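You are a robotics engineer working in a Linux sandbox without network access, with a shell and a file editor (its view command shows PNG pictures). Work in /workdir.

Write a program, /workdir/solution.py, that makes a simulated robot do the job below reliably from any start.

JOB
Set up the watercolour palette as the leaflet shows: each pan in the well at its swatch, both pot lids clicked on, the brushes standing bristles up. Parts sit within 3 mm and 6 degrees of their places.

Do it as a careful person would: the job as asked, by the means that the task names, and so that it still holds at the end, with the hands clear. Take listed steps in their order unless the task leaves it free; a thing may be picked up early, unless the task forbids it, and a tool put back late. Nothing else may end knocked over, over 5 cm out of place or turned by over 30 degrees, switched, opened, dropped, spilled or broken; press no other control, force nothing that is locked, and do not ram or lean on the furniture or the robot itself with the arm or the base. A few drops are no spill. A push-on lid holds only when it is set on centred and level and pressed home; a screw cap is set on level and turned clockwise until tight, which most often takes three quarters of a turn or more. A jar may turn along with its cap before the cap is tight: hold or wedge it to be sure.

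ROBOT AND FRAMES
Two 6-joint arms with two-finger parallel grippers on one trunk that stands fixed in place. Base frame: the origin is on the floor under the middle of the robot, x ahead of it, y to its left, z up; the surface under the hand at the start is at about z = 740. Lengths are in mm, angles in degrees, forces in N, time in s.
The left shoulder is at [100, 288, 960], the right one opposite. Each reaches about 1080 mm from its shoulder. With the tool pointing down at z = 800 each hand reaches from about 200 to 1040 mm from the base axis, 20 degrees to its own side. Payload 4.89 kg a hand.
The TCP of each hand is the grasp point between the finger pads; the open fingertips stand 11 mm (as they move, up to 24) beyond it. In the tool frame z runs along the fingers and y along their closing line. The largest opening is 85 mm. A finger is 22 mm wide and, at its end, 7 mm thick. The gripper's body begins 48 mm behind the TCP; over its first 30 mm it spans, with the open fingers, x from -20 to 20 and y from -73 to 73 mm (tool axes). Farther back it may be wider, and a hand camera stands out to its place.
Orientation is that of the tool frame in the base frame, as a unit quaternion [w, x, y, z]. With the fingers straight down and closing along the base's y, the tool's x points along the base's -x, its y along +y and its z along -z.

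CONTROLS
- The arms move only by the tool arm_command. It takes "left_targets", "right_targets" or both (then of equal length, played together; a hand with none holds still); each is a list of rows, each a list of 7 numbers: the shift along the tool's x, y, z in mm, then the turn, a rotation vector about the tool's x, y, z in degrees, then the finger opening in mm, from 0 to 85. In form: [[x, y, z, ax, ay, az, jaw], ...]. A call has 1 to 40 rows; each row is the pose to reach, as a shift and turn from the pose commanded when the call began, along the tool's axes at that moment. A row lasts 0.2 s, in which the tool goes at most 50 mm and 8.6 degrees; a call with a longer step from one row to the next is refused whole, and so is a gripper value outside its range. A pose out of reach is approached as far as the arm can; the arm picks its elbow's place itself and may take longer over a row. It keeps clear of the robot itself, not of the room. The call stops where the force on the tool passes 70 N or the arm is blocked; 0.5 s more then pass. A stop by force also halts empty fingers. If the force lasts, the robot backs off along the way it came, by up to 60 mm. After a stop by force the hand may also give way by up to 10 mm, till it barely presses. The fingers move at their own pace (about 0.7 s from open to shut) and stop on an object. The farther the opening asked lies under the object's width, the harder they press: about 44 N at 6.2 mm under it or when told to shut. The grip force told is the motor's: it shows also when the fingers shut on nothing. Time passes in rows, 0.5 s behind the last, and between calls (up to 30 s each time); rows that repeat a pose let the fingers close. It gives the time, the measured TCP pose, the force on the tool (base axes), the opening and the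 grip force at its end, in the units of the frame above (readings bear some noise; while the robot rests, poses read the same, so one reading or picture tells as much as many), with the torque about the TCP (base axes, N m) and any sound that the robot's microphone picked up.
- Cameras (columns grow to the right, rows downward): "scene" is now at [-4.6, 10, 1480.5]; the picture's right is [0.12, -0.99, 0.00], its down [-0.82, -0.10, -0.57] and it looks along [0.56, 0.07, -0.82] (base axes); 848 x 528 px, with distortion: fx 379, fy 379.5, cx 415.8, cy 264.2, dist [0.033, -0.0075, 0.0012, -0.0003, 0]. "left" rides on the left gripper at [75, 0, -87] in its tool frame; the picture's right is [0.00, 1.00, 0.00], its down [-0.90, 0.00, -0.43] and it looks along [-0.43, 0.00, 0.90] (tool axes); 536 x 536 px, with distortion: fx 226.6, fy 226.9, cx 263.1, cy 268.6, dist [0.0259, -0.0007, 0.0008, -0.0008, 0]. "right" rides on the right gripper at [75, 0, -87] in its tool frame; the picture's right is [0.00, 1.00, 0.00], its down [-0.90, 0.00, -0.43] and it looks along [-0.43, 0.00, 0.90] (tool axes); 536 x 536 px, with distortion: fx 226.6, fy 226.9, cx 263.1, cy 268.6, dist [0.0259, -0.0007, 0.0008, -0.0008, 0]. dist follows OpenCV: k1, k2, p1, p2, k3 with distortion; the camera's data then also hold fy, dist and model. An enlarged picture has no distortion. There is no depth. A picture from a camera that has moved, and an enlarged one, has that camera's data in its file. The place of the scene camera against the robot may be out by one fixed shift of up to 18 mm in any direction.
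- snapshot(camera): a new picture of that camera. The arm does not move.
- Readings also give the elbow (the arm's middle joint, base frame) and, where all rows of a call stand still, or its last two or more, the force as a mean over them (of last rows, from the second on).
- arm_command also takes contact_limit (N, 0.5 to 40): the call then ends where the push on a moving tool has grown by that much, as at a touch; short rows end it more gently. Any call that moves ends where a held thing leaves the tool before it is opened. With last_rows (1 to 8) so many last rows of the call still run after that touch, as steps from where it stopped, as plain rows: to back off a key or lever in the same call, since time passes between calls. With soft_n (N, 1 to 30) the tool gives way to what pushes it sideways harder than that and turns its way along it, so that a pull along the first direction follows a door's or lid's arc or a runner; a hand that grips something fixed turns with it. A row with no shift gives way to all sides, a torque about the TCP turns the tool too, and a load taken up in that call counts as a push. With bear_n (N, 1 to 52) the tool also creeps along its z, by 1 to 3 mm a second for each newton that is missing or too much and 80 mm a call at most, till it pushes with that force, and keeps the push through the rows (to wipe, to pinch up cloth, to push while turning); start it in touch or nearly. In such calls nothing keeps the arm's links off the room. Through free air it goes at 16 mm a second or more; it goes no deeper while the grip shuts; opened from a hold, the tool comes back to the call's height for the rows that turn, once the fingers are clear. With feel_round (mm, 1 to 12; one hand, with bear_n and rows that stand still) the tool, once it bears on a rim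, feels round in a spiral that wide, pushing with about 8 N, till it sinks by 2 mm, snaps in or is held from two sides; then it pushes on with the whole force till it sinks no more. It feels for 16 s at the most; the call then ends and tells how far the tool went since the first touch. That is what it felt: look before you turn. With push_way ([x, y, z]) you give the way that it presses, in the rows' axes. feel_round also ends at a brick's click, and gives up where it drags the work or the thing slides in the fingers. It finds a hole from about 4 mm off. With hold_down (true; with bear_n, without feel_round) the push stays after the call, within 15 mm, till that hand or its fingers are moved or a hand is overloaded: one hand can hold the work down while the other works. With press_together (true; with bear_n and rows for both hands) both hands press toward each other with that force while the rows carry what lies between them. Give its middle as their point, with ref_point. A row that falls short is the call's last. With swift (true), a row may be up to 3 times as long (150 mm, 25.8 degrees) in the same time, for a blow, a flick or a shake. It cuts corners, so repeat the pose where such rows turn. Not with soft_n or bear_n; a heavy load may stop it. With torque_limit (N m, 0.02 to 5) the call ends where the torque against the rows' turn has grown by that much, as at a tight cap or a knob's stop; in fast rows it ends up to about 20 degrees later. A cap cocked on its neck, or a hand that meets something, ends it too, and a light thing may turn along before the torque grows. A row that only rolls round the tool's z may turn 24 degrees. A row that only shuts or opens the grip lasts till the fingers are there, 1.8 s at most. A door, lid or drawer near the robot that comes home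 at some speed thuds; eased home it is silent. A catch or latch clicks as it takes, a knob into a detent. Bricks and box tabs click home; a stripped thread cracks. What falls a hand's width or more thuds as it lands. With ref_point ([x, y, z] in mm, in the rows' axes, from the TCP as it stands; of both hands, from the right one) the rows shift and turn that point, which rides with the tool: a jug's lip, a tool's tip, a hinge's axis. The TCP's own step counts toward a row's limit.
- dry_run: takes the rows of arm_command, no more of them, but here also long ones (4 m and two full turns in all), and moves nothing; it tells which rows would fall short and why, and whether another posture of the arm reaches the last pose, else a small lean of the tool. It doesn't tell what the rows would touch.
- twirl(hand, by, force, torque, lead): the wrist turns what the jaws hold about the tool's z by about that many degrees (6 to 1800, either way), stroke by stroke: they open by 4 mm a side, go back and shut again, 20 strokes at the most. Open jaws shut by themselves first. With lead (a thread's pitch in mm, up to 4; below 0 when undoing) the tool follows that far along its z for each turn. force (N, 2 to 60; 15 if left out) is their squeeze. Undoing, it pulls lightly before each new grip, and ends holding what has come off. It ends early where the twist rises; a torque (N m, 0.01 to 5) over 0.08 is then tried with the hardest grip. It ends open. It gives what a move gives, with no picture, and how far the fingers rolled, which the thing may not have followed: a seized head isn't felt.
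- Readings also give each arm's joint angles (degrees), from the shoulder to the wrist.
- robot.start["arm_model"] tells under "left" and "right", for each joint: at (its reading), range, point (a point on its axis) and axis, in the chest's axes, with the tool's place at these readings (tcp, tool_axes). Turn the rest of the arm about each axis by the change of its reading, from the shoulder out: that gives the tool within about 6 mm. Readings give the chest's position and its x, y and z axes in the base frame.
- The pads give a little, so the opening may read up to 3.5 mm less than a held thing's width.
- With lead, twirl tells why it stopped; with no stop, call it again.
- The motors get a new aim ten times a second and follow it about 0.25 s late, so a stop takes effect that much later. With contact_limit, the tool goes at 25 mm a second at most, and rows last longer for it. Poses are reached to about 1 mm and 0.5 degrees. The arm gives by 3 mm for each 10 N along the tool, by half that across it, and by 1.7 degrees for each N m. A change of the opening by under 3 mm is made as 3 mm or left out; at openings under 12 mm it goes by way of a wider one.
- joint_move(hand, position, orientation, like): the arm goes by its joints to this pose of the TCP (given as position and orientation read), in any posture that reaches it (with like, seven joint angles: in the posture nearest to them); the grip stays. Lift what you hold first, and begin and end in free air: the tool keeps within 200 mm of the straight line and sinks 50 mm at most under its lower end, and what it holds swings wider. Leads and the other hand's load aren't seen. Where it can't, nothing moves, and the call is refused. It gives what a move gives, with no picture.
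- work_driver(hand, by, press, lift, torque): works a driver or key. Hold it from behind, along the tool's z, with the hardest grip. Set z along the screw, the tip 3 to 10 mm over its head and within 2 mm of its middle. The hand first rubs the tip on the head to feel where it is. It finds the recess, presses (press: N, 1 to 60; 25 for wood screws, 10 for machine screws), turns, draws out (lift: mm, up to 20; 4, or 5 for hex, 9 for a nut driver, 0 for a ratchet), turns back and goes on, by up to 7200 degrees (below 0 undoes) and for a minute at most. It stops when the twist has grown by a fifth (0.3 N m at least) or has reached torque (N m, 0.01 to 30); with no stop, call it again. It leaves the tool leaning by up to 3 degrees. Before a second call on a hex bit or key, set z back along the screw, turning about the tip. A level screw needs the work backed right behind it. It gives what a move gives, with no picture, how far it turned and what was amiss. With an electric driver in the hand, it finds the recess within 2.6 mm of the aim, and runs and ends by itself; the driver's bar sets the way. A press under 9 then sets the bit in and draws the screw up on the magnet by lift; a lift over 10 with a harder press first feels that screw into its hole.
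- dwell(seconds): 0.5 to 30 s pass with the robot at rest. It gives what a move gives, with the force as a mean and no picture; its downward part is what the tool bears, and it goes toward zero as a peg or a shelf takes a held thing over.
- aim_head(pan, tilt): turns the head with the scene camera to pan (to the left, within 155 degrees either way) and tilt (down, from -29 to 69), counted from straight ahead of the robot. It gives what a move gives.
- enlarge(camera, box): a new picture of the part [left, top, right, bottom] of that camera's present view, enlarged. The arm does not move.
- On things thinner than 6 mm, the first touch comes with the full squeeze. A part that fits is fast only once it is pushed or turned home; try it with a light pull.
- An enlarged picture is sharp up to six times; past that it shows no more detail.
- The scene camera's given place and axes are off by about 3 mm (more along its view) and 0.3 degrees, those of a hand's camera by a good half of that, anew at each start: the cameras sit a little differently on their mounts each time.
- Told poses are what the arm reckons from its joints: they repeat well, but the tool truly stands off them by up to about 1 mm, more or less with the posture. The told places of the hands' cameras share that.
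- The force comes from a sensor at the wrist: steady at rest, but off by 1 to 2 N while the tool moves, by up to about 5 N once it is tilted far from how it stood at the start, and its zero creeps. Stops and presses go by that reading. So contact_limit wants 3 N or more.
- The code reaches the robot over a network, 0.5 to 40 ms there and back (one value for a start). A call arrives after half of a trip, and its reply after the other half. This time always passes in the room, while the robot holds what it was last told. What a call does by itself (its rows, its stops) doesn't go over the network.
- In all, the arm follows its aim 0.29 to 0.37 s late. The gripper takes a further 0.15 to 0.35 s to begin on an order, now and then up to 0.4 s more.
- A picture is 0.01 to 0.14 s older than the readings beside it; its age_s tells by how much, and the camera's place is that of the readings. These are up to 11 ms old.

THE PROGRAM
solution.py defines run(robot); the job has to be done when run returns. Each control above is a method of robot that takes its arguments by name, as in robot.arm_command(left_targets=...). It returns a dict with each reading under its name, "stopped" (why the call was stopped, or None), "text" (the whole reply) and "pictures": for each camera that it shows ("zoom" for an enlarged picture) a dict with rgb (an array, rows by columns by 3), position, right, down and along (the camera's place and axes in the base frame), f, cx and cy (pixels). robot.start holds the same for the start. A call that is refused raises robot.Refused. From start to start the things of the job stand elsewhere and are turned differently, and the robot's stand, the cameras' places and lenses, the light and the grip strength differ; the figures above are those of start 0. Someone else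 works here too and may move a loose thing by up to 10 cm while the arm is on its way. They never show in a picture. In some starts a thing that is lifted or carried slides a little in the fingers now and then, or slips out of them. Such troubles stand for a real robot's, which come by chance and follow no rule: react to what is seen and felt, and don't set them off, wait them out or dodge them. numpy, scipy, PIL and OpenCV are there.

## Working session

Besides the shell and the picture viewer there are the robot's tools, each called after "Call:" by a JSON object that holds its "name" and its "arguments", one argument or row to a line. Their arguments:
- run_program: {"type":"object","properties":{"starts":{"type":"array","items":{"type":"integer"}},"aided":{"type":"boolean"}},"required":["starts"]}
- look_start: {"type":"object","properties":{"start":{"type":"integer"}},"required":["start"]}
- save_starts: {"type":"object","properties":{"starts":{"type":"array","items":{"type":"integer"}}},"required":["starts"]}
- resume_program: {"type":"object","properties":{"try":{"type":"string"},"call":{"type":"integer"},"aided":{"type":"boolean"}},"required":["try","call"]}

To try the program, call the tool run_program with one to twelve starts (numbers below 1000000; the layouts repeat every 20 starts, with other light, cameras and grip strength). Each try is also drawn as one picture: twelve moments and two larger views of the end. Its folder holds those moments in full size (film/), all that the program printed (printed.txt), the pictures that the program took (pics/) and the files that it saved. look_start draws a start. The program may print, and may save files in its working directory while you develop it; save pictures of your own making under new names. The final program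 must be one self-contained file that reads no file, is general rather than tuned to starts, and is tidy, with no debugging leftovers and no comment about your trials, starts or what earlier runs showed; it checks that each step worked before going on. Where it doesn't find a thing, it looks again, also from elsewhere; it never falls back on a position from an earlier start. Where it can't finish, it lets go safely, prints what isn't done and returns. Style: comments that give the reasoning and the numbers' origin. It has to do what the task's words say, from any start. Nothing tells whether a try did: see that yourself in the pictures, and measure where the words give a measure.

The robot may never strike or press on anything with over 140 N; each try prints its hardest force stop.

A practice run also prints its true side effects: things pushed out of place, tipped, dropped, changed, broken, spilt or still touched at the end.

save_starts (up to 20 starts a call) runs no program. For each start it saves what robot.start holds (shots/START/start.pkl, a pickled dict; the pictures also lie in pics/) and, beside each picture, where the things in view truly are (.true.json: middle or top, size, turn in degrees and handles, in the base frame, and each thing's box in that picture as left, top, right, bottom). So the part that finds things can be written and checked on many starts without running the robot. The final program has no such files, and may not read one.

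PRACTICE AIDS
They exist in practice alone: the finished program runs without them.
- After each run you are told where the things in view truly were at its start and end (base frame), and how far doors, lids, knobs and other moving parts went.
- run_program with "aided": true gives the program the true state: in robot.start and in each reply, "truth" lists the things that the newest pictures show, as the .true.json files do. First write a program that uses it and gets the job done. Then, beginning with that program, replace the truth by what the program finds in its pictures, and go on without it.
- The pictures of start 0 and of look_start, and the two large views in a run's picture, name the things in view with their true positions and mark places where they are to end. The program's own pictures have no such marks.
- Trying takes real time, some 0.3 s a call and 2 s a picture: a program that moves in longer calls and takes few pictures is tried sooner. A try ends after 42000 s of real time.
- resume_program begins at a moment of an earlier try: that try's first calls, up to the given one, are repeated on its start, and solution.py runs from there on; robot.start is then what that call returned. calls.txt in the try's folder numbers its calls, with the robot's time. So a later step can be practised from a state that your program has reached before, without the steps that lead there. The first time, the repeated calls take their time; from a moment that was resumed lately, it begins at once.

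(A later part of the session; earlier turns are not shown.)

```bash
cd /workdir && sed -n 1,400p src/e_job.py
```

```text
# ------------------------------------------------------------------ the job

def balls(points, radius):
    points = np.reshape(points, (-1, 3))
    return np.c_[points, np.full(len(points), radius)]


def part_balls(part):
    kind = part.kind
    if kind is BRUSH:   # standing, it gets a margin, as it may lean in its hole
        axis = np.arange(4, kind.height, 6)[:, None] * UP
        return balls(part.pose.out(axis), kind.radius + 4 * (part.pose.tilt < 60))
    return balls(part.pose.out([circle((0, 0), kind.radius - 3, z, 20)[0]
                                for z in np.arange(kind.height - 3, 2, -9)]), 3)


def edge_balls(frame, size):
    return balls(frame.out(top_outline(size - 8, 6.0)[0]) - 4 * UP, 4)


def gripping(kind, pose, axes, slide=0.0):
    """The tool's pose, with these axes, for holding a part; `slide` moves it along the part."""
    grip = kind.grip + slide
    # A part that is to be turned over is held deeper, unless that is within a well.
    in_well = -6 < lowest(kind, pose) - TABLE - PALETTE[2] < -2
    if kind is not BRUSH and pose.tilt > 60 and not in_well:
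        grip = max(kind.height / 2 - 5, 2)
    if axes[:, 2] @ pose.axes[:, 2] > 0.1:
        pose = flipped(kind, pose)
    slant, steep = axes[:, 0] @ pose.axes[:, 2], -axes[:, 2] @ pose.axes[:, 2]
    # A leaning pad (22 mm wide) reaches lowest with one corner, so take the part near that.
    aside = -6 * np.clip(slant / 0.26, -1, 1)
    point = pose.out((grip + 11 * abs(slant) + aside * slant) * UP)
    if 60 < pose.tilt < 120:    # the other corner has to reach past the axis, but not the table
        across = unit(axes[:, 2] + steep * pose.axes[:, 2])
        point += (min(max(17 * steep, 9), kind.radius - 1.3) - 17 * steep) * across
    return Frame(point - axes @ (aside, 0, fingertip(2 * kind.radius)), axes)


def holds(pose, lean):
    """The tool's axes with that lean against a part's axis that point down and close level."""
    axes = [pose.axes @ stance(UP, yaw, lean).axes for yaw in range(0, 360, 12)]
    return [each for each in axes if abs(each[2, 1]) < 0.18 and each[2, 2] < -0.45]


def quarter_leans(kind):
    """To stand a part up: near the table the tool can lean by 50, to its camera's side by 40."""
    return (-45, -52, -40) if kind is BRUSH else (-40, 50)


def leans_for(kind):
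    """The tool's leans against a part's axis, best first; a brush has to pass the gripper."""
    return (-25, -17, -33) if kind is BRUSH else (0, -9, 9, -17, 17, -25, 25, -33, 33)


def lies_flat(brush, within=3.0):
    """Whether both ends of the handle of a brush with that pose lie on the table."""
    return brush.out([0 * UP, HANDLE[-1][1] * UP])[:, 2].max() < TABLE + BRUSH.radius + within


def headroom(kind, pose, tool):
    """How far the part stands above the fingertips."""
    tips = tool.out([(x, 0, fingertip(2 * kind.radius)) for x in (-11, 11)])
    return lowest(kind, pose) + 2 * half_height(kind, pose.tilt) - tips[:, 2].min()


def bringing(tool, held, goal):
    """The tool's pose, turned as little as can be, that brings the held part to the goal."""
    turn = Rotation.align_vectors(goal.axes[:, 2], tool.axes @ held.axes[:, 2])[0].as_matrix()
    axes = turn @ tool.axes
    return Frame(goal.at - axes @ held.at, axes)


def touching(point, axes):
    """The tool's pose, with these axes, that has the shut fingertips' lower edge at that point."""
    edge = -11 * np.clip(axes[2, 0] / 0.08, -1, 1), 0, fingertip(0)
    return Frame(point - axes @ edge, axes)


def load_of(kind, held):
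    """Boxes in the tool's frame round the held part."""
    heights = np.linspace(0, kind.height, int(kind.height / 20) + 2)
    rings = held.out([circle((0, 0), kind.radius, z)[0] for z in heights])
    return [(np.min(pair, (0, 1)), np.max(pair, (0, 1))) for pair in pairwise(rings)]


@dataclass
class Move:
    """How an arm is to move a part; with no goal it only looks at it."""
    arm: Arm
    part: Part
    slide: float            # how far along the part's axis the hold lies from the usual one
    take: Frame             # the tool's pose when it grips
    leave: Frame = None     # and when it lets go
    goal: Frame = None      # the part's pose then
    held: Frame = None      # the part's pose in the tool's frame

    def grip(self):
        """The tool's pose for the part as it was last seen."""
        return gripping(self.part.kind, self.part.pose, self.take.axes, self.slide)


class Job:
    # The open fingers stand this far off each side of a part when taking it, and when letting go.
    TAKE, LEAVE = 5.0, 3.0
    # At this height the empty fingers pass over the brushes, wherever those stand.
    CRUISE = TABLE + BRUSH.height + 55
    TRIES = 6       # failures after which a part is put off, and after as many again given up

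    def __init__(self, robot):
        self.robot = robot
        self.arms = [Arm(robot, side) for side in ('left', 'right')]
        self.head = None                    # corrects the scene camera's told place
        self.table = self.palette = self.leaflet = self.block = self.paints = None
        self.parts = []                     # those not yet in place, as last seen
        self.done = {}                      # seat: its part's pose in the palette's frame
        self.shown = set()                  # done seats at which the last survey saw the part
        self.checked = set()                # and those that a hand has seen since the last pick
        self.failures = {seat: [] for seat in SEATS + [None]}   # the move under way at each
        self.blanks = []                    # kinds and places at which a hand looked in vain
        self.move, self.carrying = None, False

    # ---- looking over the table

    def overview(self, camera, mount, arm=None):
        """Pictures of the table: one of all of it, and four enlarged ones that overlap."""
        whole = View(self.robot.snapshot(camera=camera)['pictures'][camera], mount)
        table = self.table = self.table or find_table(whole)
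        bounds = box_corners(lifted(table.low - 20, TABLE), lifted(table.high + 20, TABLE + 40))
        uv = whole.project(bounds)
        first, last = np.clip([uv.min(0), uv.max(0)], 0, whole.size)
        size = 0.55 * (last - first)
        tiles = [np.r_[corner, corner + size] for corner in product(*zip(first, last - size))]
        views = [zoomed(self.robot, camera, box, mount, arm) for box in [(*first, *last)] + tiles]
        return Overview(views[0], views[1:], table)

    def viewpoints(self):
        """Overviews from the head and, as long as more are asked for, from high over the table."""
        yield self.overview('scene', self.head)
        middle = (self.table.low + self.table.high) / 2
        for arm, yaw in product(self.arms, (80, -80)):
            way = unit(lifted(middle - arm.base[:2]))
            place = arm.base + way * min(apart(middle, arm.base), 520)
            arm.go(stance(lifted(place, arm.rest.at[2] - 50), yaw, 15), 45)
            overview = self.overview(arm.side, arm.mount, arm)
            arm.go(arm.rest, 45)
            yield overview

    def known(self, without=None):
        """The parts that are placed or have been found, but for one seat's."""
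        placed = [Part(seat, [self.palette.carry(pose)]) for seat, pose in self.done.items()]
        return [part for part in self.parts + placed if part.seat is not without]

    def standing(self):
        return [column(seat.kind, pose.at) for seat, pose in self.done.items()]

    def find_furniture(self, overview):
        """Find the palette, the leaflet and the brushes' block; gives whether that worked."""
        palette = find_palette(overview, self.table, self.standing(), self.palette)
        if palette.support < 0.6:
            return False
        self.palette = Frame.level(lifted(palette.pose.at, TABLE + PALETTE[2]), palette.pose.yaw)
        # The swatches are read while nothing hides them, by the camera that is to find the pans.
        self.paints = self.paints or read_paints(overview, self.palette)
        self.leaflet = find_leaflet(overview, self.table, self.palette, self.leaflet).pose
        screens = [(self.palette, PALETTE), leaflet_face(self.leaflet)]
        block = find_block(overview, self.table, screens, self.block)
        self.block = block.pose if block.support > 0.25 else None
        log('survey palette', palette.pose.at, round(palette.pose.yaw, 2), round(palette.support, 2), 'leaflet', self.leaflet.at, 'block', block.pose.at, round(block.support, 2))  #DEV
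        return True

    def survey(self):
        """With the arms at rest, find the things on the table; gives the seat to see to next."""
        seat, scene = None, None
        for overview in self.viewpoints():
            first = scene is None
            if first and not self.find_furniture(overview):
                continue
            scene = Scene(overview, self.table, self.palette, self.block, self.leaflet,
                          self.paints, self.blanks)
            if first:
                # A brush may lean in its hole, which shows only from close by.
                self.shown = set(filter(scene.shows, set(self.done) - set(BRUSHES)))
                self.parts = []
                seat = self.next_seat()
            missing = [each for each in SEATS if each not in self.done and not self.part_for(each)]
            self.parts += scene.upright_parts(missing, self.known())
            if seat in missing and not self.part_for(seat):
                self.parts += filter(None, [scene.stray_part(seat, self.known())])
            if seat not in missing or self.part_for(seat):
                break
        if scene is None:
            raise Trouble('the palette was not found')
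        return seat

    def part_for(self, seat):
        return next((part for part in self.parts if part.seat is seat), None)

    def room(self, arm, without=None, palette=True):
        """All that this arm has to miss, but for one seat's part."""
        found = [part_balls(part) for part in self.known(without)]
        found += [edge_balls(self.palette, PALETTE)] if palette else []
        found += [edge_balls(self.block, BLOCK)] if self.block else []
        face, size = leaflet_face(self.leaflet)
        found.append(balls(face.out(Grid(-size / 2, size / 2 + 1, 20).points(0)), 18))
        # The next desk counts as full, up to 200 mm high.  Its lamp stands 520 mm high, and begins
        # 370 mm from the table's near edge and 110 mm beside it (measured in the head's pictures).
        (near, right), far = self.table.low, self.table.high[0]
        for ahead, aside, height in ((0, 35, 200), (370, 100, 520)):
            fence = Grid((near + ahead, TABLE), (far, TABLE + height), 40).xy
            found.append(balls(np.insert(fence, 1, right - aside - 35, axis=-1), 35))
        # The other arm gets 20 mm more than its size, as the robot keeps its arms well apart.
        other = next(each for each in self.arms if each is not arm)
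        links, _ = other.links(other.pose.at[None], other.pose.axes[None])
        hand = other.pose.out([(0, -40, -20), (0, 40, -20), (60, 0, -100)])
        found.append(np.concatenate([links[0], balls(hand, 55)]) + (0, 0, 0, 20))
        return Room(np.concatenate(found), self.table, self.palette)

    def palette_in(self, view, search=6.0, held=()):
        """The palette's pose as this picture from a hand shows it."""
        fit = fit_outline(view, palette_outline(self.standing() + list(held)), self.palette,
                          search, (9, 9, 3, 0.5, 0.5, 2), search / 10)
        log('  palette', fit.pose.at, np.round([fit.pose.yaw, fit.pose.tilt, fit.support, fit.count], 2))  #DEV
        if fit.support < 0.55 or fit.count < 60:
            raise Trouble('the palette is not where it was')
        return fit.pose

    def calibrate(self, arm):
        """Find how the hand's camera truly sits: seen from three sides, the palette must agree."""
        toward = unit(lifted(arm.base - self.palette.at))
        place = self.palette.at + toward * max(40, apart(arm.base, self.palette.at) - 720)
        sightings = []
        for yaw in (-60, 0, 60):
            arm.travel(stance(lifted(place, self.CRUISE), yaw), self.room(arm), self.CRUISE)
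            view = arm.look(self.palette.at, 200)
            sightings.append((view.told, view.frame.relative(self.palette_in(view, 25))))

        def frames(x):
            mount = Frame(np.zeros(3)).nudged(x[:6])
            return mount, self.palette.nudged(np.r_[x[6:8], 0, 0, 0, x[8]])

        def misfit(x):
            # Each is scaled by what may be expected: of a fit, and of the camera's told place.
            mount, palette = frames(x)
            seen = [told.carry(mount).carry(pose) for told, pose in sightings]
            misses = [np.r_[(pose.at - palette.at) / 0.3, turn_between(pose, palette) / 0.08]
                      for pose in seen]
            return np.concatenate(misses + [x[:3] / 2, x[3:6] / 0.3])

        solved = least_squares(misfit, np.zeros(9))
        log('calibrated', arm.side, solved.x, round(np.abs(solved.fun).max(), 2))  #DEV
        if np.abs(solved.fun).max() > 5:
            raise Trouble('the views of the palette disagree')
        arm.mount, self.palette = frames(solved.x)

    def align_head(self):
        """Shift the scene camera so that it sees the palette where a hand measures it."""
        if not any(map(self.find_furniture, self.viewpoints())):
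            raise Trouble('the palette was not found')
        self.calibrate(self.arms[0])
        self.rest()
        # The palette's size tells how far off it is, and so most of the error along the view.
        overview = self.overview('scene', None)
        seen = find_palette(overview, self.table, [])
        shift = self.palette.at - seen.pose.at
        log('head shift', shift)  #DEV
        # The camera's place is told to be out by up to 18 mm, and by some more on its mount.
        if seen.support < 0.6 or np.linalg.norm(shift) > 30:
            raise Trouble('the head and the hand disagree about the palette')
        self.head, self.table, self.paints = Frame(shift @ overview.whole.told.axes), None, None

    def rest(self):
        """Take both arms out of the head's view and out of each other's way."""
        for arm in self.arms:
            if np.linalg.norm(arm.aim.at - arm.rest.at) < 5:
                continue
            if self.leaflet:
                arm.travel(arm.rest, self.room(arm), self.CRUISE)
            else:   # nothing has been looked at yet, but the hands start high over the table
                arm.go(arm.rest, 45)

    # ---- choosing how to move a part

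    def prices(self, arm, poses, gap, room):
        """What each of these poses of the tool costs: the less room it leaves, the more."""
        high = [raised(pose, self.CRUISE - pose.at[2]) for pose in poses]
        free = np.minimum(arm.clearance(poses, gap, room), arm.clearance(high, gap, room))
        twist = np.abs([arm.yaw(pose)[1] for pose in poses])
        tips = box_corners((-11, -gap / 2 - 7, 0), (11, gap / 2 + 7, fingertip(gap)))
        above = room.above(np.array([pose.out(tips) for pose in poses])).min(1) > -1
        price = 4 * np.exp(-free.clip(0) / 4) + 0.002 * twist
        # The last joint turns by 180 degrees either way; some of that is kept in hand.
        return np.where((free > 0) & above & (twist < 155), price, np.inf)

    def best_take(self, arm, part, lean, slide, looking):
        """The move that takes the part from its roomiest side, or looks at it, and its price."""
        kind, pose = part.kind, part.pose
        takes = [gripping(kind, pose, axes, slide) for axes in holds(pose, lean)]
        if not takes:
            return None, np.inf
        if looking:     # a look at a standing lid may be followed by a press, so it goes as low
            spare = 30 if pose.tilt > 60 else 0
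            takes = [raised(take, headroom(kind, pose, take) + spare) for take in takes]
        room = self.room(arm, part.seat, not self.on_palette(pose))
        price = self.prices(arm, takes, 2 * (kind.radius + self.TAKE), room)
        # After a failure, a side that is 30 degrees off, or the other arm, may do better.
        for failed in self.failures[part.seat]:
            if failed and failed.arm is arm:
                price += [0.3 + (take.axes[:, 1] @ failed.take.axes[:, 1] > 0.87) for take in takes]
        return Move(arm, part, slide, takes[price.argmin()]), price.min()

    def best_leave(self, move, lean, goals):
        """End the move at the goal, and with the turn, that leave most room; gives the price."""
        arm, part = move.arm, move.part
        held = move.take.relative(part.pose)
        ends = [(goal, Frame(goal.at - axes @ held.at, axes))
                for goal in goals for axes in holds(goal, lean)]
        if not ends:
            return np.inf
        room = self.room(arm, part.seat, not self.on_palette(goals[0]))
        gap = 2 * (part.kind.radius + self.LEAVE)
        price = self.prices(arm, [leave for _, leave in ends], gap, room)
        # Turning the wrist, and going far from the first goal, cost a little.
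        yaw = arm.yaw(move.take)[0]
        price += [0.002 * (abs(arm.yaw(leave)[0] - yaw) + apart(goal.at, goals[0].at) / 2)
                  for goal, leave in ends]
        move.goal, move.leave = ends[price.argmin()]
        return price.min()

    def plan(self, part, leans, goals=None, slide=0.0):
        """The move to one of the goals that leaves most room; the first leans are the best."""
        places = [pose.at for pose in [part.pose] + (goals or [])[:1]]
        best, cheapest = None, np.inf
        for arm, (rank, lean) in product(self.arms, enumerate(leans)):
            cost = 0.2 * rank + 0.001 * apart(places, arm.base).mean()
            if cost > cheapest:
                continue
            move, price = self.best_take(arm, part, lean, slide, goals is None)
            cost += price
            if goals is not None and cost < cheapest:
                cost += self.best_leave(move, lean, goals)
            if cost < cheapest and arm.reaches([raised(end, by) for end in (move.take, move.leave)
                                                if end for by in (90, 0, 90)]):
                best, cheapest = move, cost
                info = lean  #DEV
        if best: log('plan', best.arm.side, 'lean', info, 'yaw', np.round([best.arm.yaw(p)[0] for p in (best.take, best.leave) if p]), 'cost', round(cheapest, 2), 'from', part.pose.at, round(part.pose.tilt), round(part.pose.toward), 'to', best.goal and best.goal.at)  #DEV
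        return best

    def on_palette(self, pose):
        return (np.abs(self.palette.into(pose.at))[:2] < PALETTE[:2] / 2).all()

    def space(self, points, part):
        """Seen from above, how far these points are from other things and the table's edge."""
        things = self.room(self.arms[0], part.seat).balls
        half = PALETTE[:2] / 2
        # What lies on its side may roll, so the table's edge gets a wider berth.
        return np.min([apart(points[:, None], things[things[:, 2] < self.CRUISE]).min(1),
                       box_distance(self.palette.into(points)[:, :2], -half, half),
                       -box_distance(points[:, :2], self.table.low, self.table.high) - 20], 0)

    def clear_spots(self, part):
        """Places on the table with room round them, the roomiest and nearest first."""
        grid = Grid(self.table.low, self.table.high, 15.0).points(TABLE).reshape(-1, 3)
        space = self.space(grid, part)
        good = (space > half_height(part.kind, 45) + 20) & (self.leaflet.into(grid)[:, 0] < 40)
        cost = 0.1 * apart(grid, part.pose.at) - space.clip(0, 80)
        spots = []
        for spot in grid[good][np.argsort(cost[good])]:
            if all(apart(spot, other) > 55 for other in spots):
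                spots.append(spot)
        return spots[:20]

    def layings(self, part, spots):
        """Poses on its side at these spots, from which a hand could then stand the part up."""
        kind, gap, handy = part.kind, 2 * (part.kind.radius + self.TAKE), set()
        goals = [about(kind, Frame.tipped(spot + kind.radius * UP, toward, 90))
                 for spot, toward in product(spots, range(0, 360, 30))]
        for arm, lean in product(self.arms, quarter_leans(kind)[:2] if goals else ()):
            takes = [gripping(kind, goal, holds(goal, lean)[0]) for goal in goals]
            price = self.prices(arm, takes, gap, self.room(arm, part.seat))
            handy |= {i for i, take in enumerate(takes)
                      if i not in handy and price[i] < 2 and arm.reaches([raised(take, 90), take])}
        return [goals[i] for i in sorted(handy)]

    def choose(self, part):
        """The part's next move: to its seat if that can be done, or else to the bare table."""
        kind, pose = part.kind, part.pose
        upright = pose.tilt < 60
        leans = leans_for(kind) if upright else quarter_leans(kind)
        if upright or (kind is BRUSH and lies_flat(pose)):
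            if move := self.plan(part, leans, [Frame(self.palette.out(part.seat.place))]):
                return move
        spots = self.clear_spots(part)
        if kind is not BRUSH and pose.tilt < 120:
            if move := self.plan(part, leans, [Frame(spot) for spot in spots]):
                return move
        if upright:
            return None
```

```bash
cd /workdir && sed -n 400,770p src/e_job.py
```

```text
            return None
        # What is upside down takes two quarter turns; what lies badly is first laid handier.
        goals = self.layings(part, spots)
        if pose.tilt > 120:
            return self.plan(part, (140, -130), goals)
        for slide in (0, -25, 25, -48, 42) if kind is BRUSH else (0,):
            if move := self.plan(part, (-90, 90, -70, 70, -110, 110), goals, slide):
                return move
        return None

    # ---- moving a part

    def approach(self, move):
        """Bring the open fingers to 35 mm over the part's top."""
        self.move, arm, part, grip = move, move.arm, move.part, move.grip()
        if arm.mount is None:
            self.calibrate(arm)
        arm.jaw = 2 * (part.kind.radius + self.TAKE)
        over = raised(grip, headroom(part.kind, part.pose, grip) + 35)
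        arm.travel(over, self.room(arm, part.seat), self.CRUISE)

    def locate(self, arm, part):
        """The part's pose, from close by."""
        kind = part.kind
        view = arm.look(part.middle, max(kind.radius, kind.height / 2) + 32)
        others = [other.pose.at for other in self.known(part.seat)]

        def best(guesses, doubt):
            fits = [fit_part(view, kind, guess, 12, doubt, self.sunk(kind, guess))
                    for guess in guesses]
            # A fit that has settled on a neighbour counts for nothing.
            return max(fits, key=lambda fit: fit.support
                       * all(np.linalg.norm(fit.pose.at - place) > 6 for place in others))

        if kind is not BRUSH:
            fit = best(part.poses, (9, 2, 2))
            if fit.support < kind.plain:
                tumbled = [each for pose in part.poses for each in tumbles(kind, pose)]
                fit = best([fit.pose] + tumbled, (9, 9, 9))
            if fit.support < kind.plain and lowest(kind, fit.pose) > TABLE + 3:
                # It may lie farther along the line of sight, on the table.
                sight = middle_of(kind, fit.pose) - view.frame.at
                foot = fit.pose.at + sight * (TABLE - lowest(kind, fit.pose)) / sight[2]
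                fit = best([fit.pose] + tumbles(kind, Frame(foot, fit.pose.axes)), (9, 9, 9))
            if self.upset(kind):
                fit = right_way(view, kind, fit, part.pose)
        elif part.pose.tilt < 60:   # too thin to tell its distance, so what it rests on is trusted
            fit = best(part.poses, (9, 0.1, 0.3))
            if fit.support < kind.plain:
                fit = best([fit.pose] + leanings(part.pose, BRUSH_LEAN), (9, 0.1, 1))
        else:
            fit = best(part.poses, (9, 3, 3))
            if lies_flat(fit.pose, 5):
                foot = lifted(fit.pose.at, TABLE + HANDLE[0][0])
                fit = best([Frame.tipped(foot, fit.pose.toward, 89)], (9, 0.1, 0.3))
        log('  located', fit.pose.at, 'off', fit.pose.at - part.pose.at, np.round([fit.pose.tilt, fit.support, fit.count], 2))  #DEV
        if fit.support < 0.45:
            self.blanks.append((kind, part.middle))
            raise Trouble('it is not where it was seen')
        return Frame.tipped(fit.pose.at, fit.pose.toward, fit.pose.tilt * (fit.pose.tilt > 2))

    def upset(self, kind):
        """Whether a mishap may have turned such a part over; like parts may have changed places."""
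        return any(self.failures[seat] for seat in SEATS if seat.kind is kind)

    def sunk(self, kind, pose):
        """Whether a part with that pose stands in a well or hole."""
        in_well = self.on_palette(pose) and pose.at[2] < self.palette.at[2] - 1
        return pose.tilt < 10 and (kind is BRUSH or in_well)

    def reach(self, part):
        """Come over the part with a plan that fits its pose as the hand sees it."""
        for looks in range(5):
            self.rest()
            move = self.choose(part)
            if move is None and looks:
                self.nudge(part)
                raise Trouble('it is hemmed in')
            move = move or self.plan(part, leans_for(part.kind) + (-90, 90, 180))
            if move is None:
                self.blanks.append((part.kind, part.middle))
                raise Trouble('no hand has room to look at it')
            self.approach(move)
            before, part.poses = part.pose, [self.locate(move.arm, part)]
            if (move.goal and np.linalg.norm(part.pose.at - before.at) < 6
                    and before.relative(part.pose).tilt < 4):
                return move
        raise Trouble('the looks at it disagree')

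    def nudge(self, part):
        """Draw a part 35 mm toward open ground, with shut fingertips resting on its top."""
        kind, pose = part.kind, part.pose
        ways = circle((0, 0), 1, 0, 24)[0]
        if kind.height < kind.radius and 60 < pose.tilt < 120:  # on edge: tip it over, not roll it
            ways = np.outer((1, -1), unit(lifted(pose.axes[:, 2])))
        ahead = np.arange(20, 101, 20)[:, None]
        shift = 35 * max(ways, key=lambda way: self.space(part.middle + ahead * way, part).sum())
        top = part.middle + half_height(kind, pose.tilt) * UP
        leans = [0, -17, 17, -33, 33]
        options = []
        for arm, lean in product(self.arms, leans):
            starts = [touching(top, stance(top, yaw, lean).axes) for yaw in range(0, 360, 30)]
            price = sum(self.prices(arm, [Frame(start.at + by, start.axes) for start in starts], 0,
                                    self.room(arm, part.seat)) for by in (0, shift))
            options.append((price.min() + 0.02 * abs(lean), arm, starts[price.argmin()]))
        for price, arm, start in sorted(options, key=lambda option: option[0]):
            end = Frame(start.at + shift, start.axes)
            if price < np.inf and arm.reaches([raised(start, 90), start, end, raised(end, 90)]):
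                log('nudge', arm.side, top, shift, round(price, 2), round(180 - start.tilt))  #DEV
                arm.jaw = 0.0
                arm.travel(raised(start, 12), self.room(arm, part.seat), self.CRUISE)
                if arm.lower(17):
                    arm.push(3, 3)
                log('  at', arm.pose.at - start.at, arm.reply[arm.side + '_contact_force'])  #DEV
                end = Frame(arm.aim.at + shift, arm.aim.axes)
                arm.command(arm.between(arm.aim, end, 3), contact_limit=10)
                log('  to', arm.pose.at - start.at, arm.reply[arm.side + '_contact_force'], arm.reply['stopped'])  #DEV
                arm.go(raised(arm.aim, 45), 12)
                return

    def take(self, move):
        arm, kind, pose = move.arm, move.part.kind, move.part.pose
        grip = move.grip()
        rise = headroom(kind, pose, grip) + 10
        self.checked.clear()
        arm.go(raised(grip, rise))
        # How high a leaning brush lies is known but roughly, so the fingers feel on for the ground.
        deeper = 8 * (kind is BRUSH and pose.tilt > 60 and not lies_flat(pose))
        if arm.lower(rise + deeper) and deeper:
            arm.go(raised(arm.aim, 1.5))
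        log('  down', arm.pose.at - grip.at, arm.reply['stopped'])  #DEV
        if arm.pose.at[2] > grip.at[2] + 2.5 + deeper / 2:
            raise Trouble('the fingers did not get down round it')
        move.take, move.held = arm.aim, arm.pose.relative(pose)
        self.carrying = True
        arm.set_jaw(2 * kind.radius - 7)
        log('  gripped', arm.gap, arm.reply[arm.side + '_finger_force'], arm.reply[arm.side + '_contact_force'])  #DEV
        if not -4 < arm.gap - 2 * kind.radius < 1.5:
            raise Trouble('the fingers did not close on it')
        # The pads have squared it, and brought it into their middle.
        across, axis = (0, 1, 0), unit(move.held.axes[:, 2] * (1, 0, 1))
        axes = np.column_stack([np.cross(across, axis), across, axis])
        move.held = Frame(move.held.at * (1, 0, 1), axes)

    def carry(self, move, tool, goal):
        """Carry the part low, so that it can't fall far, to over that goal."""
        arm, kind = move.arm, move.part.kind
        there = bringing(tool, move.held, goal)
        clear = self.palette.at[2] + 20 - lowest(kind, goal)
        load = load_of(kind, move.held)
        arm.travel(raised(there, max(clear, kind.depth + 13)), self.room(arm, move.part.seat),
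                   there.at[2] + clear, load, step=30.0)

    def in_hand(self, move, doubt):
        """Measure the part in the fingers, and the palette, in one picture."""
        arm, kind = move.arm, move.part.kind
        guess = arm.pose.carry(move.held)
        view = arm.look(guess.at + kind.height / 4 * UP, 85)
        fit = fit_part(view, kind, guess, 7, doubt)
        if kind is not BRUSH and fit.support < kind.plain:
            # It may have slid down the pads, and swung between them.
            pads = Frame(arm.pose.out(fingertip(arm.gap) * UP), arm.pose.axes)
            slides = [Frame(-drop * UP @ pads.axes, turned([0, swing, 0]))
                      for drop, swing in product((0, 3), (-16, -8, -3, 3, 8, 16))]
            slid = [pads.carry(slide.carry(pads.relative(guess))) for slide in slides]
            other = best_fit(fit_part(view, kind, pose, 7, doubt) for pose in slid)
            log('  slid?', round(fit.support, 2), arm.pose.relative(other.pose).at, round(other.pose.tilt, 1), round(other.support, 2))  #DEV
            fit = other if other.support > fit.support + 0.1 else fit
        log('  held', arm.pose.relative(fit.pose).at, 'moved', fit.pose.at - guess.at, np.round([fit.pose.tilt, fit.support, fit.count], 2))  #DEV
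        if fit.support < 0.55 * kind.plain:
            raise Trouble('it does not show in the fingers')
        move.held = arm.pose.relative(fit.pose)
        self.palette = self.palette_in(view, held=[column(kind, self.palette.into(fit.pose.at))])

    def home(self, seat):
        """The seat's place in the palette's frame; a lid's follows its pot's play in the well."""
        place = np.array(seat.place)
        if POT_OF.get(seat) in self.done:
            place[:2] = self.done[POT_OF[seat]].at[:2]
        return place

    def insert(self, move):
        """Lower the part into its well, or over its pot, till it is felt to stand."""
        arm, seat = move.arm, move.part.seat
        depth, home = seat.kind.depth, self.home(seat)
        # The thin brush tells little about its distance, so at first the pick is trusted for that.
        doubt = (0.4, 4, 0.4) if seat.kind is BRUSH else (5, 4, 5)
        for _ in range(4):
            hover = arm.aim
            self.in_hand(move, doubt)
            arm.go(bringing(arm.aim, move.held, Frame(self.palette.out(home + (depth + 12) * UP))))
            arm.lower(depth + 13)
            touched = self.palette.into(arm.pose.out(move.held.at)) - home  #DEV
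            if self.palette.into(arm.pose.out(move.held.at))[2] < home[2] + depth + 1.5:
                arm.go(arm.push(6, 5))      # after a mere graze, its bevel guides it in
            foot = self.palette.into(arm.pose.out(move.held.at))
            log('  lowered', foot - home, touched, arm.reply[arm.side + '_contact_force'])  #DEV
            if foot[2] - home[2] < 0.45 * depth:
                return
            if seat.kind is BRUSH:      # its foot has met the rim, which tells how low it hangs
                move.held = arm.pose.relative(raised(arm.pose.carry(move.held), -foot[2]))
                doubt = (5, 0.3, 1)
            arm.go(raised(arm.aim, hover.at[2] - arm.aim.at[2]))
        raise Trouble('it does not go into its place')

    def set_down(self, move):
        """Lower the part till it is felt to rest."""
        move.arm.lower(lowest(move.part.kind, move.arm.pose.carry(move.held)) - TABLE + 3)

    def let_go(self):
        arm, part, held = self.move.arm, self.move.part, self.move.held
        if arm.gap > arm.jaw + 2.5:
            part.poses = [arm.pose.carry(held)]
        arm.set_jaw(max(arm.gap, 2 * part.kind.radius) + 2 * self.LEAVE + 1)
        self.carrying = False
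        rise = min(headroom(part.kind, part.pose, arm.aim) + 30, self.CRUISE + 10 - arm.aim.at[2])
        arm.go(raised(arm.aim, rise), 12)

    def measure(self, arm, seat, fallen=False):
        """The pose of the part at that seat, in the palette's frame; None if none shows there."""
        kind, home = seat.kind, self.home(seat)
        view = arm.look(self.palette.out(home + kind.height / 2 * UP), 85)
        self.palette = self.palette_in(view, held=[column(kind, home)])
        guess = self.palette.carry(Frame(home))
        if kind is BRUSH:
            fit = best_fit(fit_part(view, kind, pose, 2, (0.4, 0.1, 3), True)
                           for pose in [guess] + leanings(guess, BRUSH_LEAN))
        else:
            fit = fit_part(view, kind, guess, 4, (5, 4, 5), kind is not LID)
            if fallen and (other := right_way(view, kind, fit, guess)).pose.tilt > 90:
                fit = other
        pose = self.palette.relative(fit.pose)
        log('  check', pose.at - home, np.round([pose.tilt, pose.toward, fit.support, fit.count], 2))  #DEV
        return pose if fit.support > 0.45 else None

    def sits(self, seat, pose, high=2.5):
        """Whether that pose is well within the job's 3 mm and 6 degrees, at the part's middle."""
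        if pose is None:
            return False
        off = pose.out(seat.kind.height / 2 * UP) - self.home(seat) - seat.kind.height / 2 * UP
        # Till it is pressed, a lid stands about 1.5 mm high.
        return np.hypot(*off[:2]) < 2 and -2 < off[2] < high and pose.tilt < 4

    def press(self, arm, lid):
        """Press a lid home with shut fingertips; gives whether it was heard to snap on."""
        arm.heard = ''
        start, top = arm.aim, self.palette.out(lid.at + LID.height * UP)
        arm.set_jaw(0)
        arm.go(touching(top + 5 * UP, start.axes))
        edge = -touching(0 * UP, start.axes).at @ start.axes  #DEV
        arm.lower(10)
        def depth(tag): log('  ', tag, self.palette.into(arm.pose.out(edge)) - lid.at - LID.height * UP, arm.reply[arm.side + '_contact_force'], arm.heard)  #DEV
        depth('touch')  #DEV
        for force in (15, 27, 39, 50):      # push fits take up to 45 N
            level = arm.push(force, 8)
            depth(force)  #DEV
            if 'snap' in arm.heard:
                break
        arm.go(raised(level, 12), 12)
        arm.jaw = 2 * (LID.radius + self.TAKE)
        arm.go(start, 8)
        return 'snap' in arm.heard

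    def inspect(self, seat):
        """Look at the seat from close by; gives the arm and what it measured."""
        part = Part(seat, [Frame(self.palette.out(self.home(seat)))])
        move = self.plan(part, leans_for(seat.kind))
        if move is None:
            raise Trouble('no hand has room to look at it')
        self.approach(move)
        return move.arm, self.measure(move.arm, seat, seat not in self.done)

    def shift(self, part):
        """Move the part to its seat, by way of the table if it has tumbled; gives the arm."""
        for _ in range(5):
            move = self.reach(part)
            self.take(move)
            self.carry(move, move.leave, move.goal)
            if self.on_palette(move.goal):
                self.insert(move)
                self.let_go()
                return move.arm
            self.set_down(move)
            self.let_go()
        raise Trouble('it does not stay upright')

    def tend(self, seat):
        """See to it that the seat holds its part."""
        part, arm, pose = self.part_for(seat), None, None
        if part is None or apart(part.pose.at, self.palette.out(seat.place)) < 4:
            arm, pose = self.inspect(seat)
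        fast = self.done.pop(seat, None) is not None or seat not in LIDS
        for spare in (3, 2, 1, 0):
            if self.sits(seat, pose) and not fast:
                clicked, pose = self.press(arm, pose), self.measure(arm, seat)
                # One that has clicked before stays silent, but stands as low as it should.
                fast = clicked or self.sits(seat, pose, 0.8)
            if self.sits(seat, pose) and fast:
                self.done[seat] = pose
                self.checked.add(seat)
                self.blanks.clear()
                return
            part = Part(seat, [self.palette.carry(pose)]) if pose else part
            if part is None or not spare:
                raise Trouble('it does not sit right' if part else 'it is not to be seen')
            arm, part, fast = self.shift(part), None, seat not in LIDS
            pose = self.measure(arm, seat)

    # ---- the whole job

    def recover(self):
        """Put back what is still held, and take the arms to rest."""
        if self.carrying:
            move, arm = self.move, self.move.arm
            arm.set_jaw(arm.jaw)    # gives empty fingers the time to show it
            if arm.gap > arm.jaw + 2.5 and np.linalg.norm(arm.aim.at - move.take.at) > 2:
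                with suppress(Trouble):     # with no way back, it is set down where it is
                    self.carry(move, move.take, move.part.pose)
                self.set_down(move)
            self.let_go()
        self.move = None
        self.rest()

    def due(self, seat):
        """Whether the seat is open, or its part no longer shows there."""
        if seat not in self.done:
            return seat not in LIDS or POT_OF[seat] in self.done
        lid = LID_OF.get(seat)      # a pot is checked through its lid, once that may hide it
        covered = lid and (lid in self.done or self.failures[lid])
        return seat not in self.shown | self.checked and not covered

    def next_seat(self):
        """The first seat that is due; one that keeps failing waits till the others are done."""
        for limit in (self.TRIES, 2 * self.TRIES):
            for seat in SEATS:
                if self.due(seat) and len(self.failures[seat]) < limit:
                    return seat
        return None

    def run(self):
        """Each round begins with empty hands and a new look, so nothing rests on old places."""
        for _ in range(5 * len(SEATS)):
            seat = None
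            try:
                self.recover()
                if self.head is None:
                    self.align_head()
                seat = self.survey()
                if seat is None:
                    break
                log('==', seat.name, self.arms[0].reply['clock'], round(_time.time() - _T0))  #DEV
                self.tend(seat)
            # A ValueError comes from a picture that leaves a fit with nothing to work on.
            except (Trouble, ValueError, self.robot.Refused) as trouble:
                print('%s: %s' % (seat.name if seat else 'between parts', trouble))
                log('TROUBLE', trouble)  #DEV
                self.failures[seat].append(self.move)
                if len(self.failures[None]) >= self.TRIES:
                    break
        with suppress(Trouble, self.robot.Refused):
            self.recover()
        left = [seat.name for seat in SEATS if seat not in self.done]
        print('Not done: %s.' % ', '.join(left) if left else 'The palette is set up.')


def run(robot):
    Job(robot).run()
```

```bash
cd /workdir && cat runs/037_start50/log.txt | head -60; ls runs/037_start50 runs/037_start50/pics | head -80; cat dev/t.py; cat dev/replay.py; cat dev/rec.py; cat dev/xall.py; cat dev/devhead.py
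```

```text
survey palette [602.88 112.95 758.53] -90.1 1.0 leaflet [779.84  69.83 740.  ] block [ 429.8  -145.57  767.  ] 0.56
  route 3 z 1150 925 least 23.9 ends 23.9
  palette [588.29 137.9  760.17] [ -90.11    0.28    0.29 1020.  ]
TROUBLE the palette is not where it was
  route 3 z 925 1150 least 23.8 ends 23.8
survey palette [602.93 112.95 758.47] -90.1 1.0 leaflet [780.07  68.06 740.  ] block [ 429.8  -145.59  767.  ] 0.58
  route 3 z 1150 925 least 23.8 ends 23.8
  palette [587.98 138.36 760.09] [ -90.12    0.19    0.29 1022.  ]
TROUBLE the palette is not where it was
  route 3 z 925 1150 least 23.8 ends 23.8
survey palette [602.92 112.97 758.47] -90.1 1.0 leaflet [780.07  68.1  740.  ] block [ 429.79 -145.6   767.  ] 0.58
  route 3 z 1150 925 least 23.8 ends 23.8
  palette [588.09 123.66 760.06] [ -90.12    0.07    1.   1032.  ]
  route 3 z 925 925 least 117.2 ends 117.2
  palette [587.74 136.86 760.55] [ -90.02    0.1     0.27 1077.  ]
TROUBLE the palette is not where it was
  route 3 z 925 1150 least 23.8 ends 23.8
survey palette [602.93 112.9  758.47] -90.1 1.0 leaflet [780.07  68.01 740.  ] block [ 429.8 -145.6  767. ] 0.59
  route 3 z 1150 925 least 23.9 ends 23.9
  palette [587.99 123.41 759.92] [ -90.11    0.08    1.   1028.  ]
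  route 3 z 925 925 least 117.3 ends 117.3
  palette [587.38 136.77 760.55] [ -90.1     0.16    0.27 1078.  ]
TROUBLE the palette is not where it was
  route 3 z 925 1150 least 23.8 ends 23.8
survey palette [602.91 112.9  758.49] -90.1 1.0 leaflet [780.06  68.03 740.  ] block [ 429.81 -145.6   767.  ] 0.59
  route 3 z 1150 925 least 23.9 ends 23.9
  palette [587.93 138.16 759.97] [ -90.11    0.06    0.29 1020.  ]
TROUBLE the palette is not where it was
  route 3 z 925 1150 least 23.8 ends 23.8
survey palette [602.93 112.91 758.47] -90.1 1.0 leaflet [780.08  68.04 740.01] block [ 429.82 -145.59  767.  ] 0.59
  route 3 z 1150 925 least 23.8 ends 23.8
  palette [588.38 138.1  760.29] [ -90.13    0.34    0.3  1019.  ]
TROUBLE the palette is not where it was
  route 3 z 925 1150 least 23.8 ends 23.8
runs/037_start50:
calls.txt
film
film.png
log.txt
pics
printed.txt
rec.pkl
solution.py

runs/037_start50/pics:
000_left.json
000_left.png
000_right.json
000_right.png
000_scene.json
000_scene.png
003_scene.json
003_scene.png
004_zoom.json
004_zoom.png
005_zoom.json
005_zoom.png
006_zoom.json
006_zoom.png
007_zoom.json
007_zoom.png
008_zoom.json
008_zoom.png
010_zoom.json
010_zoom.png
013_scene.json
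013_scene.png
014_zoom.json
014_zoom.png
015_zoom.json
015_zoom.png
016_zoom.json
016_zoom.png
017_zoom.json
017_zoom.png
018_zoom.json
018_zoom.png
020_zoom.json
020_zoom.png
023_scene.json
023_scene.png
024_zoom.json
024_zoom.png
025_zoom.json
025_zoom.png
026_zoom.json
026_zoom.png
027_zoom.json
027_zoom.png
028_zoom.json
028_zoom.png
030_zoom.json
030_zoom.png
033_zoom.json
033_zoom.png
035_scene.json
035_scene.png
036_zoom.json
036_zoom.png
037_zoom.json
037_zoom.png
038_zoom.json
038_zoom.png
039_zoom.json
039_zoom.png
040_zoom.json
040_zoom.png
042_zoom.json
042_zoom.png
045_zoom.json
045_zoom.png
047_scene.json
047_scene.png
048_zoom.json
import sys,glob,json,pickle,time
import numpy as np, cv2
from PIL import Image
np.set_printoptions(precision=2,suppress=True,linewidth=170)
sys.path.insert(0,'/workdir/dev')
from vlib import sheet
_src=''.join(open(f).read() for f in sorted(glob.glob('/workdir/src/*.py')))+'\nlog=print\n'
open('/tmp/_sol.py','w').write(_src)
exec(compile(_src,'/tmp/_sol.py','exec'))
def pic(path):
    path=path.replace('.png','')
    d=json.load(open(path+'.json')); d['rgb']=np.array(Image.open(path+'.png').convert('RGB')); return d
NOM=Frame(np.array([75.,0,-87.]),np.array([[0,1,0],[-0.9026,0,-0.4305],[-0.4305,0,0.9026]]).T)
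def V(path,gap=None,mount=None):
    v=View(pic(path),mount or Frame(np.zeros(3)))
    if gap is not None:
        v.tool=v.frame.carry(NOM.relative(Frame(np.zeros(3)))); v.gap=gap
    return v
def draw(v,outline,pose,im=None,col=(0,255,0),k=1):
    im=cv2.resize(v.rgb.astype(np.uint8),None,fx=k,fy=k,interpolation=cv2.INTER_CUBIC) if im is None else im
    P=pose.out(outline(pose.into(v.frame.at))[0]); s=v.shows(P)
    for uv in v.project(P[s]): cv2.circle(im,tuple(np.rint(((uv+.5)*k-.5)*8).astype(int)),6,col,-1,cv2.LINE_AA,3)
    return im
def truth(s):
    th={}
    for c in ['scene','left','right']:
        for t in json.load(open(f'/workdir/shots/{s%20}/pics/000_{c}.true.json'))['things']: th[(t['name'],tuple(t['centre']))]=t
    return list(th.values())
def eul(f): return Rotation.from_matrix(f.axes).as_euler('xyz',degrees=True)
# replay a recorded try through the present sources; reports the first call that differs
import sys, os, glob, pickle, hashlib, time
import numpy as np
from PIL import Image
run = os.path.abspath(sys.argv[1]); extra = sys.argv[2:]
files = {hashlib.md5(np.ascontiguousarray(np.array(Image.open(f).convert('RGB'))).tobytes()).hexdigest(): f for f in glob.glob(run + '/pics/*.png')}
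calls = []
with open(run + '/rec.pkl', 'rb') as f:
    while True:
        try: calls.append(pickle.load(f))
        except EOFError: break
def filled(reply):
    reply = dict(reply)
    reply['pictures'] = {k: {**p, 'rgb': np.array(Image.open(files[p['rgb']]).convert('RGB')) if p['rgb'] in files else None} for k, p in reply['pictures'].items()}
    return reply
class Differs(BaseException): pass
class Robot:
    class Refused(Exception): pass
    def __init__(s): s.i = 1; s.start = filled(calls[0][2]); s.worst = 0
    def __getattr__(s, name):
        def call(**kw):
            n, k, reply = calls[s.i]; s.i += 1
            if n != name or set(k) != set(kw): raise Differs(s.i, n, name, list(k), list(kw))
            for key in k:
                if isinstance(k[key], str): assert k[key] == kw[key]; continue
                a, b = np.array(k[key], float), np.array(kw[key], float)
                if a.shape != b.shape: raise Differs(s.i, name, a.shape, b.shape)
                s.worst = max(s.worst, np.abs(a - b).max())
                if np.abs(a - b).max() > float(os.environ.get('TOL', 0.01)): raise Differs(s.i, name, key, np.abs(a - b).max())
            if isinstance(reply, str): raise s.Refused(reply)
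            return filled(reply)
        return call
src = ''.join(open(f).read() for f in sorted(glob.glob(os.environ.get('SRC', '/workdir/src') + '/*.py')) + ['/workdir/dev/devhead.py'] + ['/workdir/' + e for e in extra])
work = '/tmp/replay_' + os.path.basename(run); os.makedirs(work, exist_ok=True); os.chdir(work)
open('sol.py', 'w').write(src); open('log.txt', 'w').close()
sys.path.insert(0, work); import sol
robot = Robot(); t = time.time()
try: sol.run(robot)
except Differs as d:
    import traceback; traceback.print_exc()
print('calls', robot.i, 'of', len(calls), 'worst', robot.worst, 'time', round(time.time() - t))

import hashlib, pickle
class Recorder:
    def __init__(self, robot):
        self._robot, self.Refused, self.start = robot, robot.Refused, robot.start
        self._file = open('rec.pkl', 'wb')
        self._put('start', {}, robot.start)
    def _put(self, name, kwargs, reply):
        if isinstance(reply, dict):
            reply = dict(reply)
            reply['pictures'] = {k: {**p, 'rgb': hashlib.md5(np.ascontiguousarray(p['rgb']).tobytes()).hexdigest()} for k, p in reply.get('pictures', {}).items()}
        pickle.dump((name, kwargs, reply), self._file); self._file.flush()
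    def __getattr__(self, name):
        def call(**kwargs):
            try:
                reply = getattr(self._robot, name)(**kwargs)
            except self.Refused as e:
                self._put(name, kwargs, str(e)); raise
            self._put(name, kwargs, reply)
            return reply
        return call
_run = run
def run(robot):
    _run(Recorder(robot))
DEV_SEATS = SEATS
DEV_TRIES = 4


import time as _time
np.set_printoptions(precision=2, suppress=True, linewidth=200, legacy='1.25')
_T0 = _time.time()
def log(*a):
    with open('log.txt', 'a') as f:
        print(*a, file=f)
```

```bash
cd /workdir && grep -h "head shift" runs/03[3-7]_*/log.txt | head -60; nproc; free -g
```

```text
head shift [ 0.99 13.3   2.01]
head shift [-5.75 11.76  5.15]
head shift [-1.1  -2.59  4.16]
head shift [-5.73 11.97  4.73]
head shift [6.4  9.48 5.51]
head shift [-11.61   2.17   2.62]
head shift [ 1.16 12.27  4.88]
head shift [  8.93 -11.23   8.15]
head shift [-9.3  -9.81  6.45]
head shift [-4.09  6.44  1.88]
head shift [  8.3  -11.68   4.03]
head shift [ -3.21 -11.08   6.61]
head shift [13.45 -2.98  2.92]
head shift [22.12 -2.25  0.1 ]
head shift [ 6.33  0.46 -0.75]
head shift [-8.39 -6.26  4.47]
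head shift [-6.8   7.7  -0.19]
head shift [ 6.07 13.01  0.82]
head shift [ 8.88 12.44 -1.07]
head shift [ 6.22 -7.09  0.98]
head shift [ 8.67 15.85  1.41]
head shift [7.4  0.02 0.56]
head shift [14.68  5.78  2.6 ]
head shift [-1.39 16.    9.  ]
2
               total        used        free      shared  buff/cache   available
Mem:               3           0           3           0           0           3
Swap:              0           0           0
```

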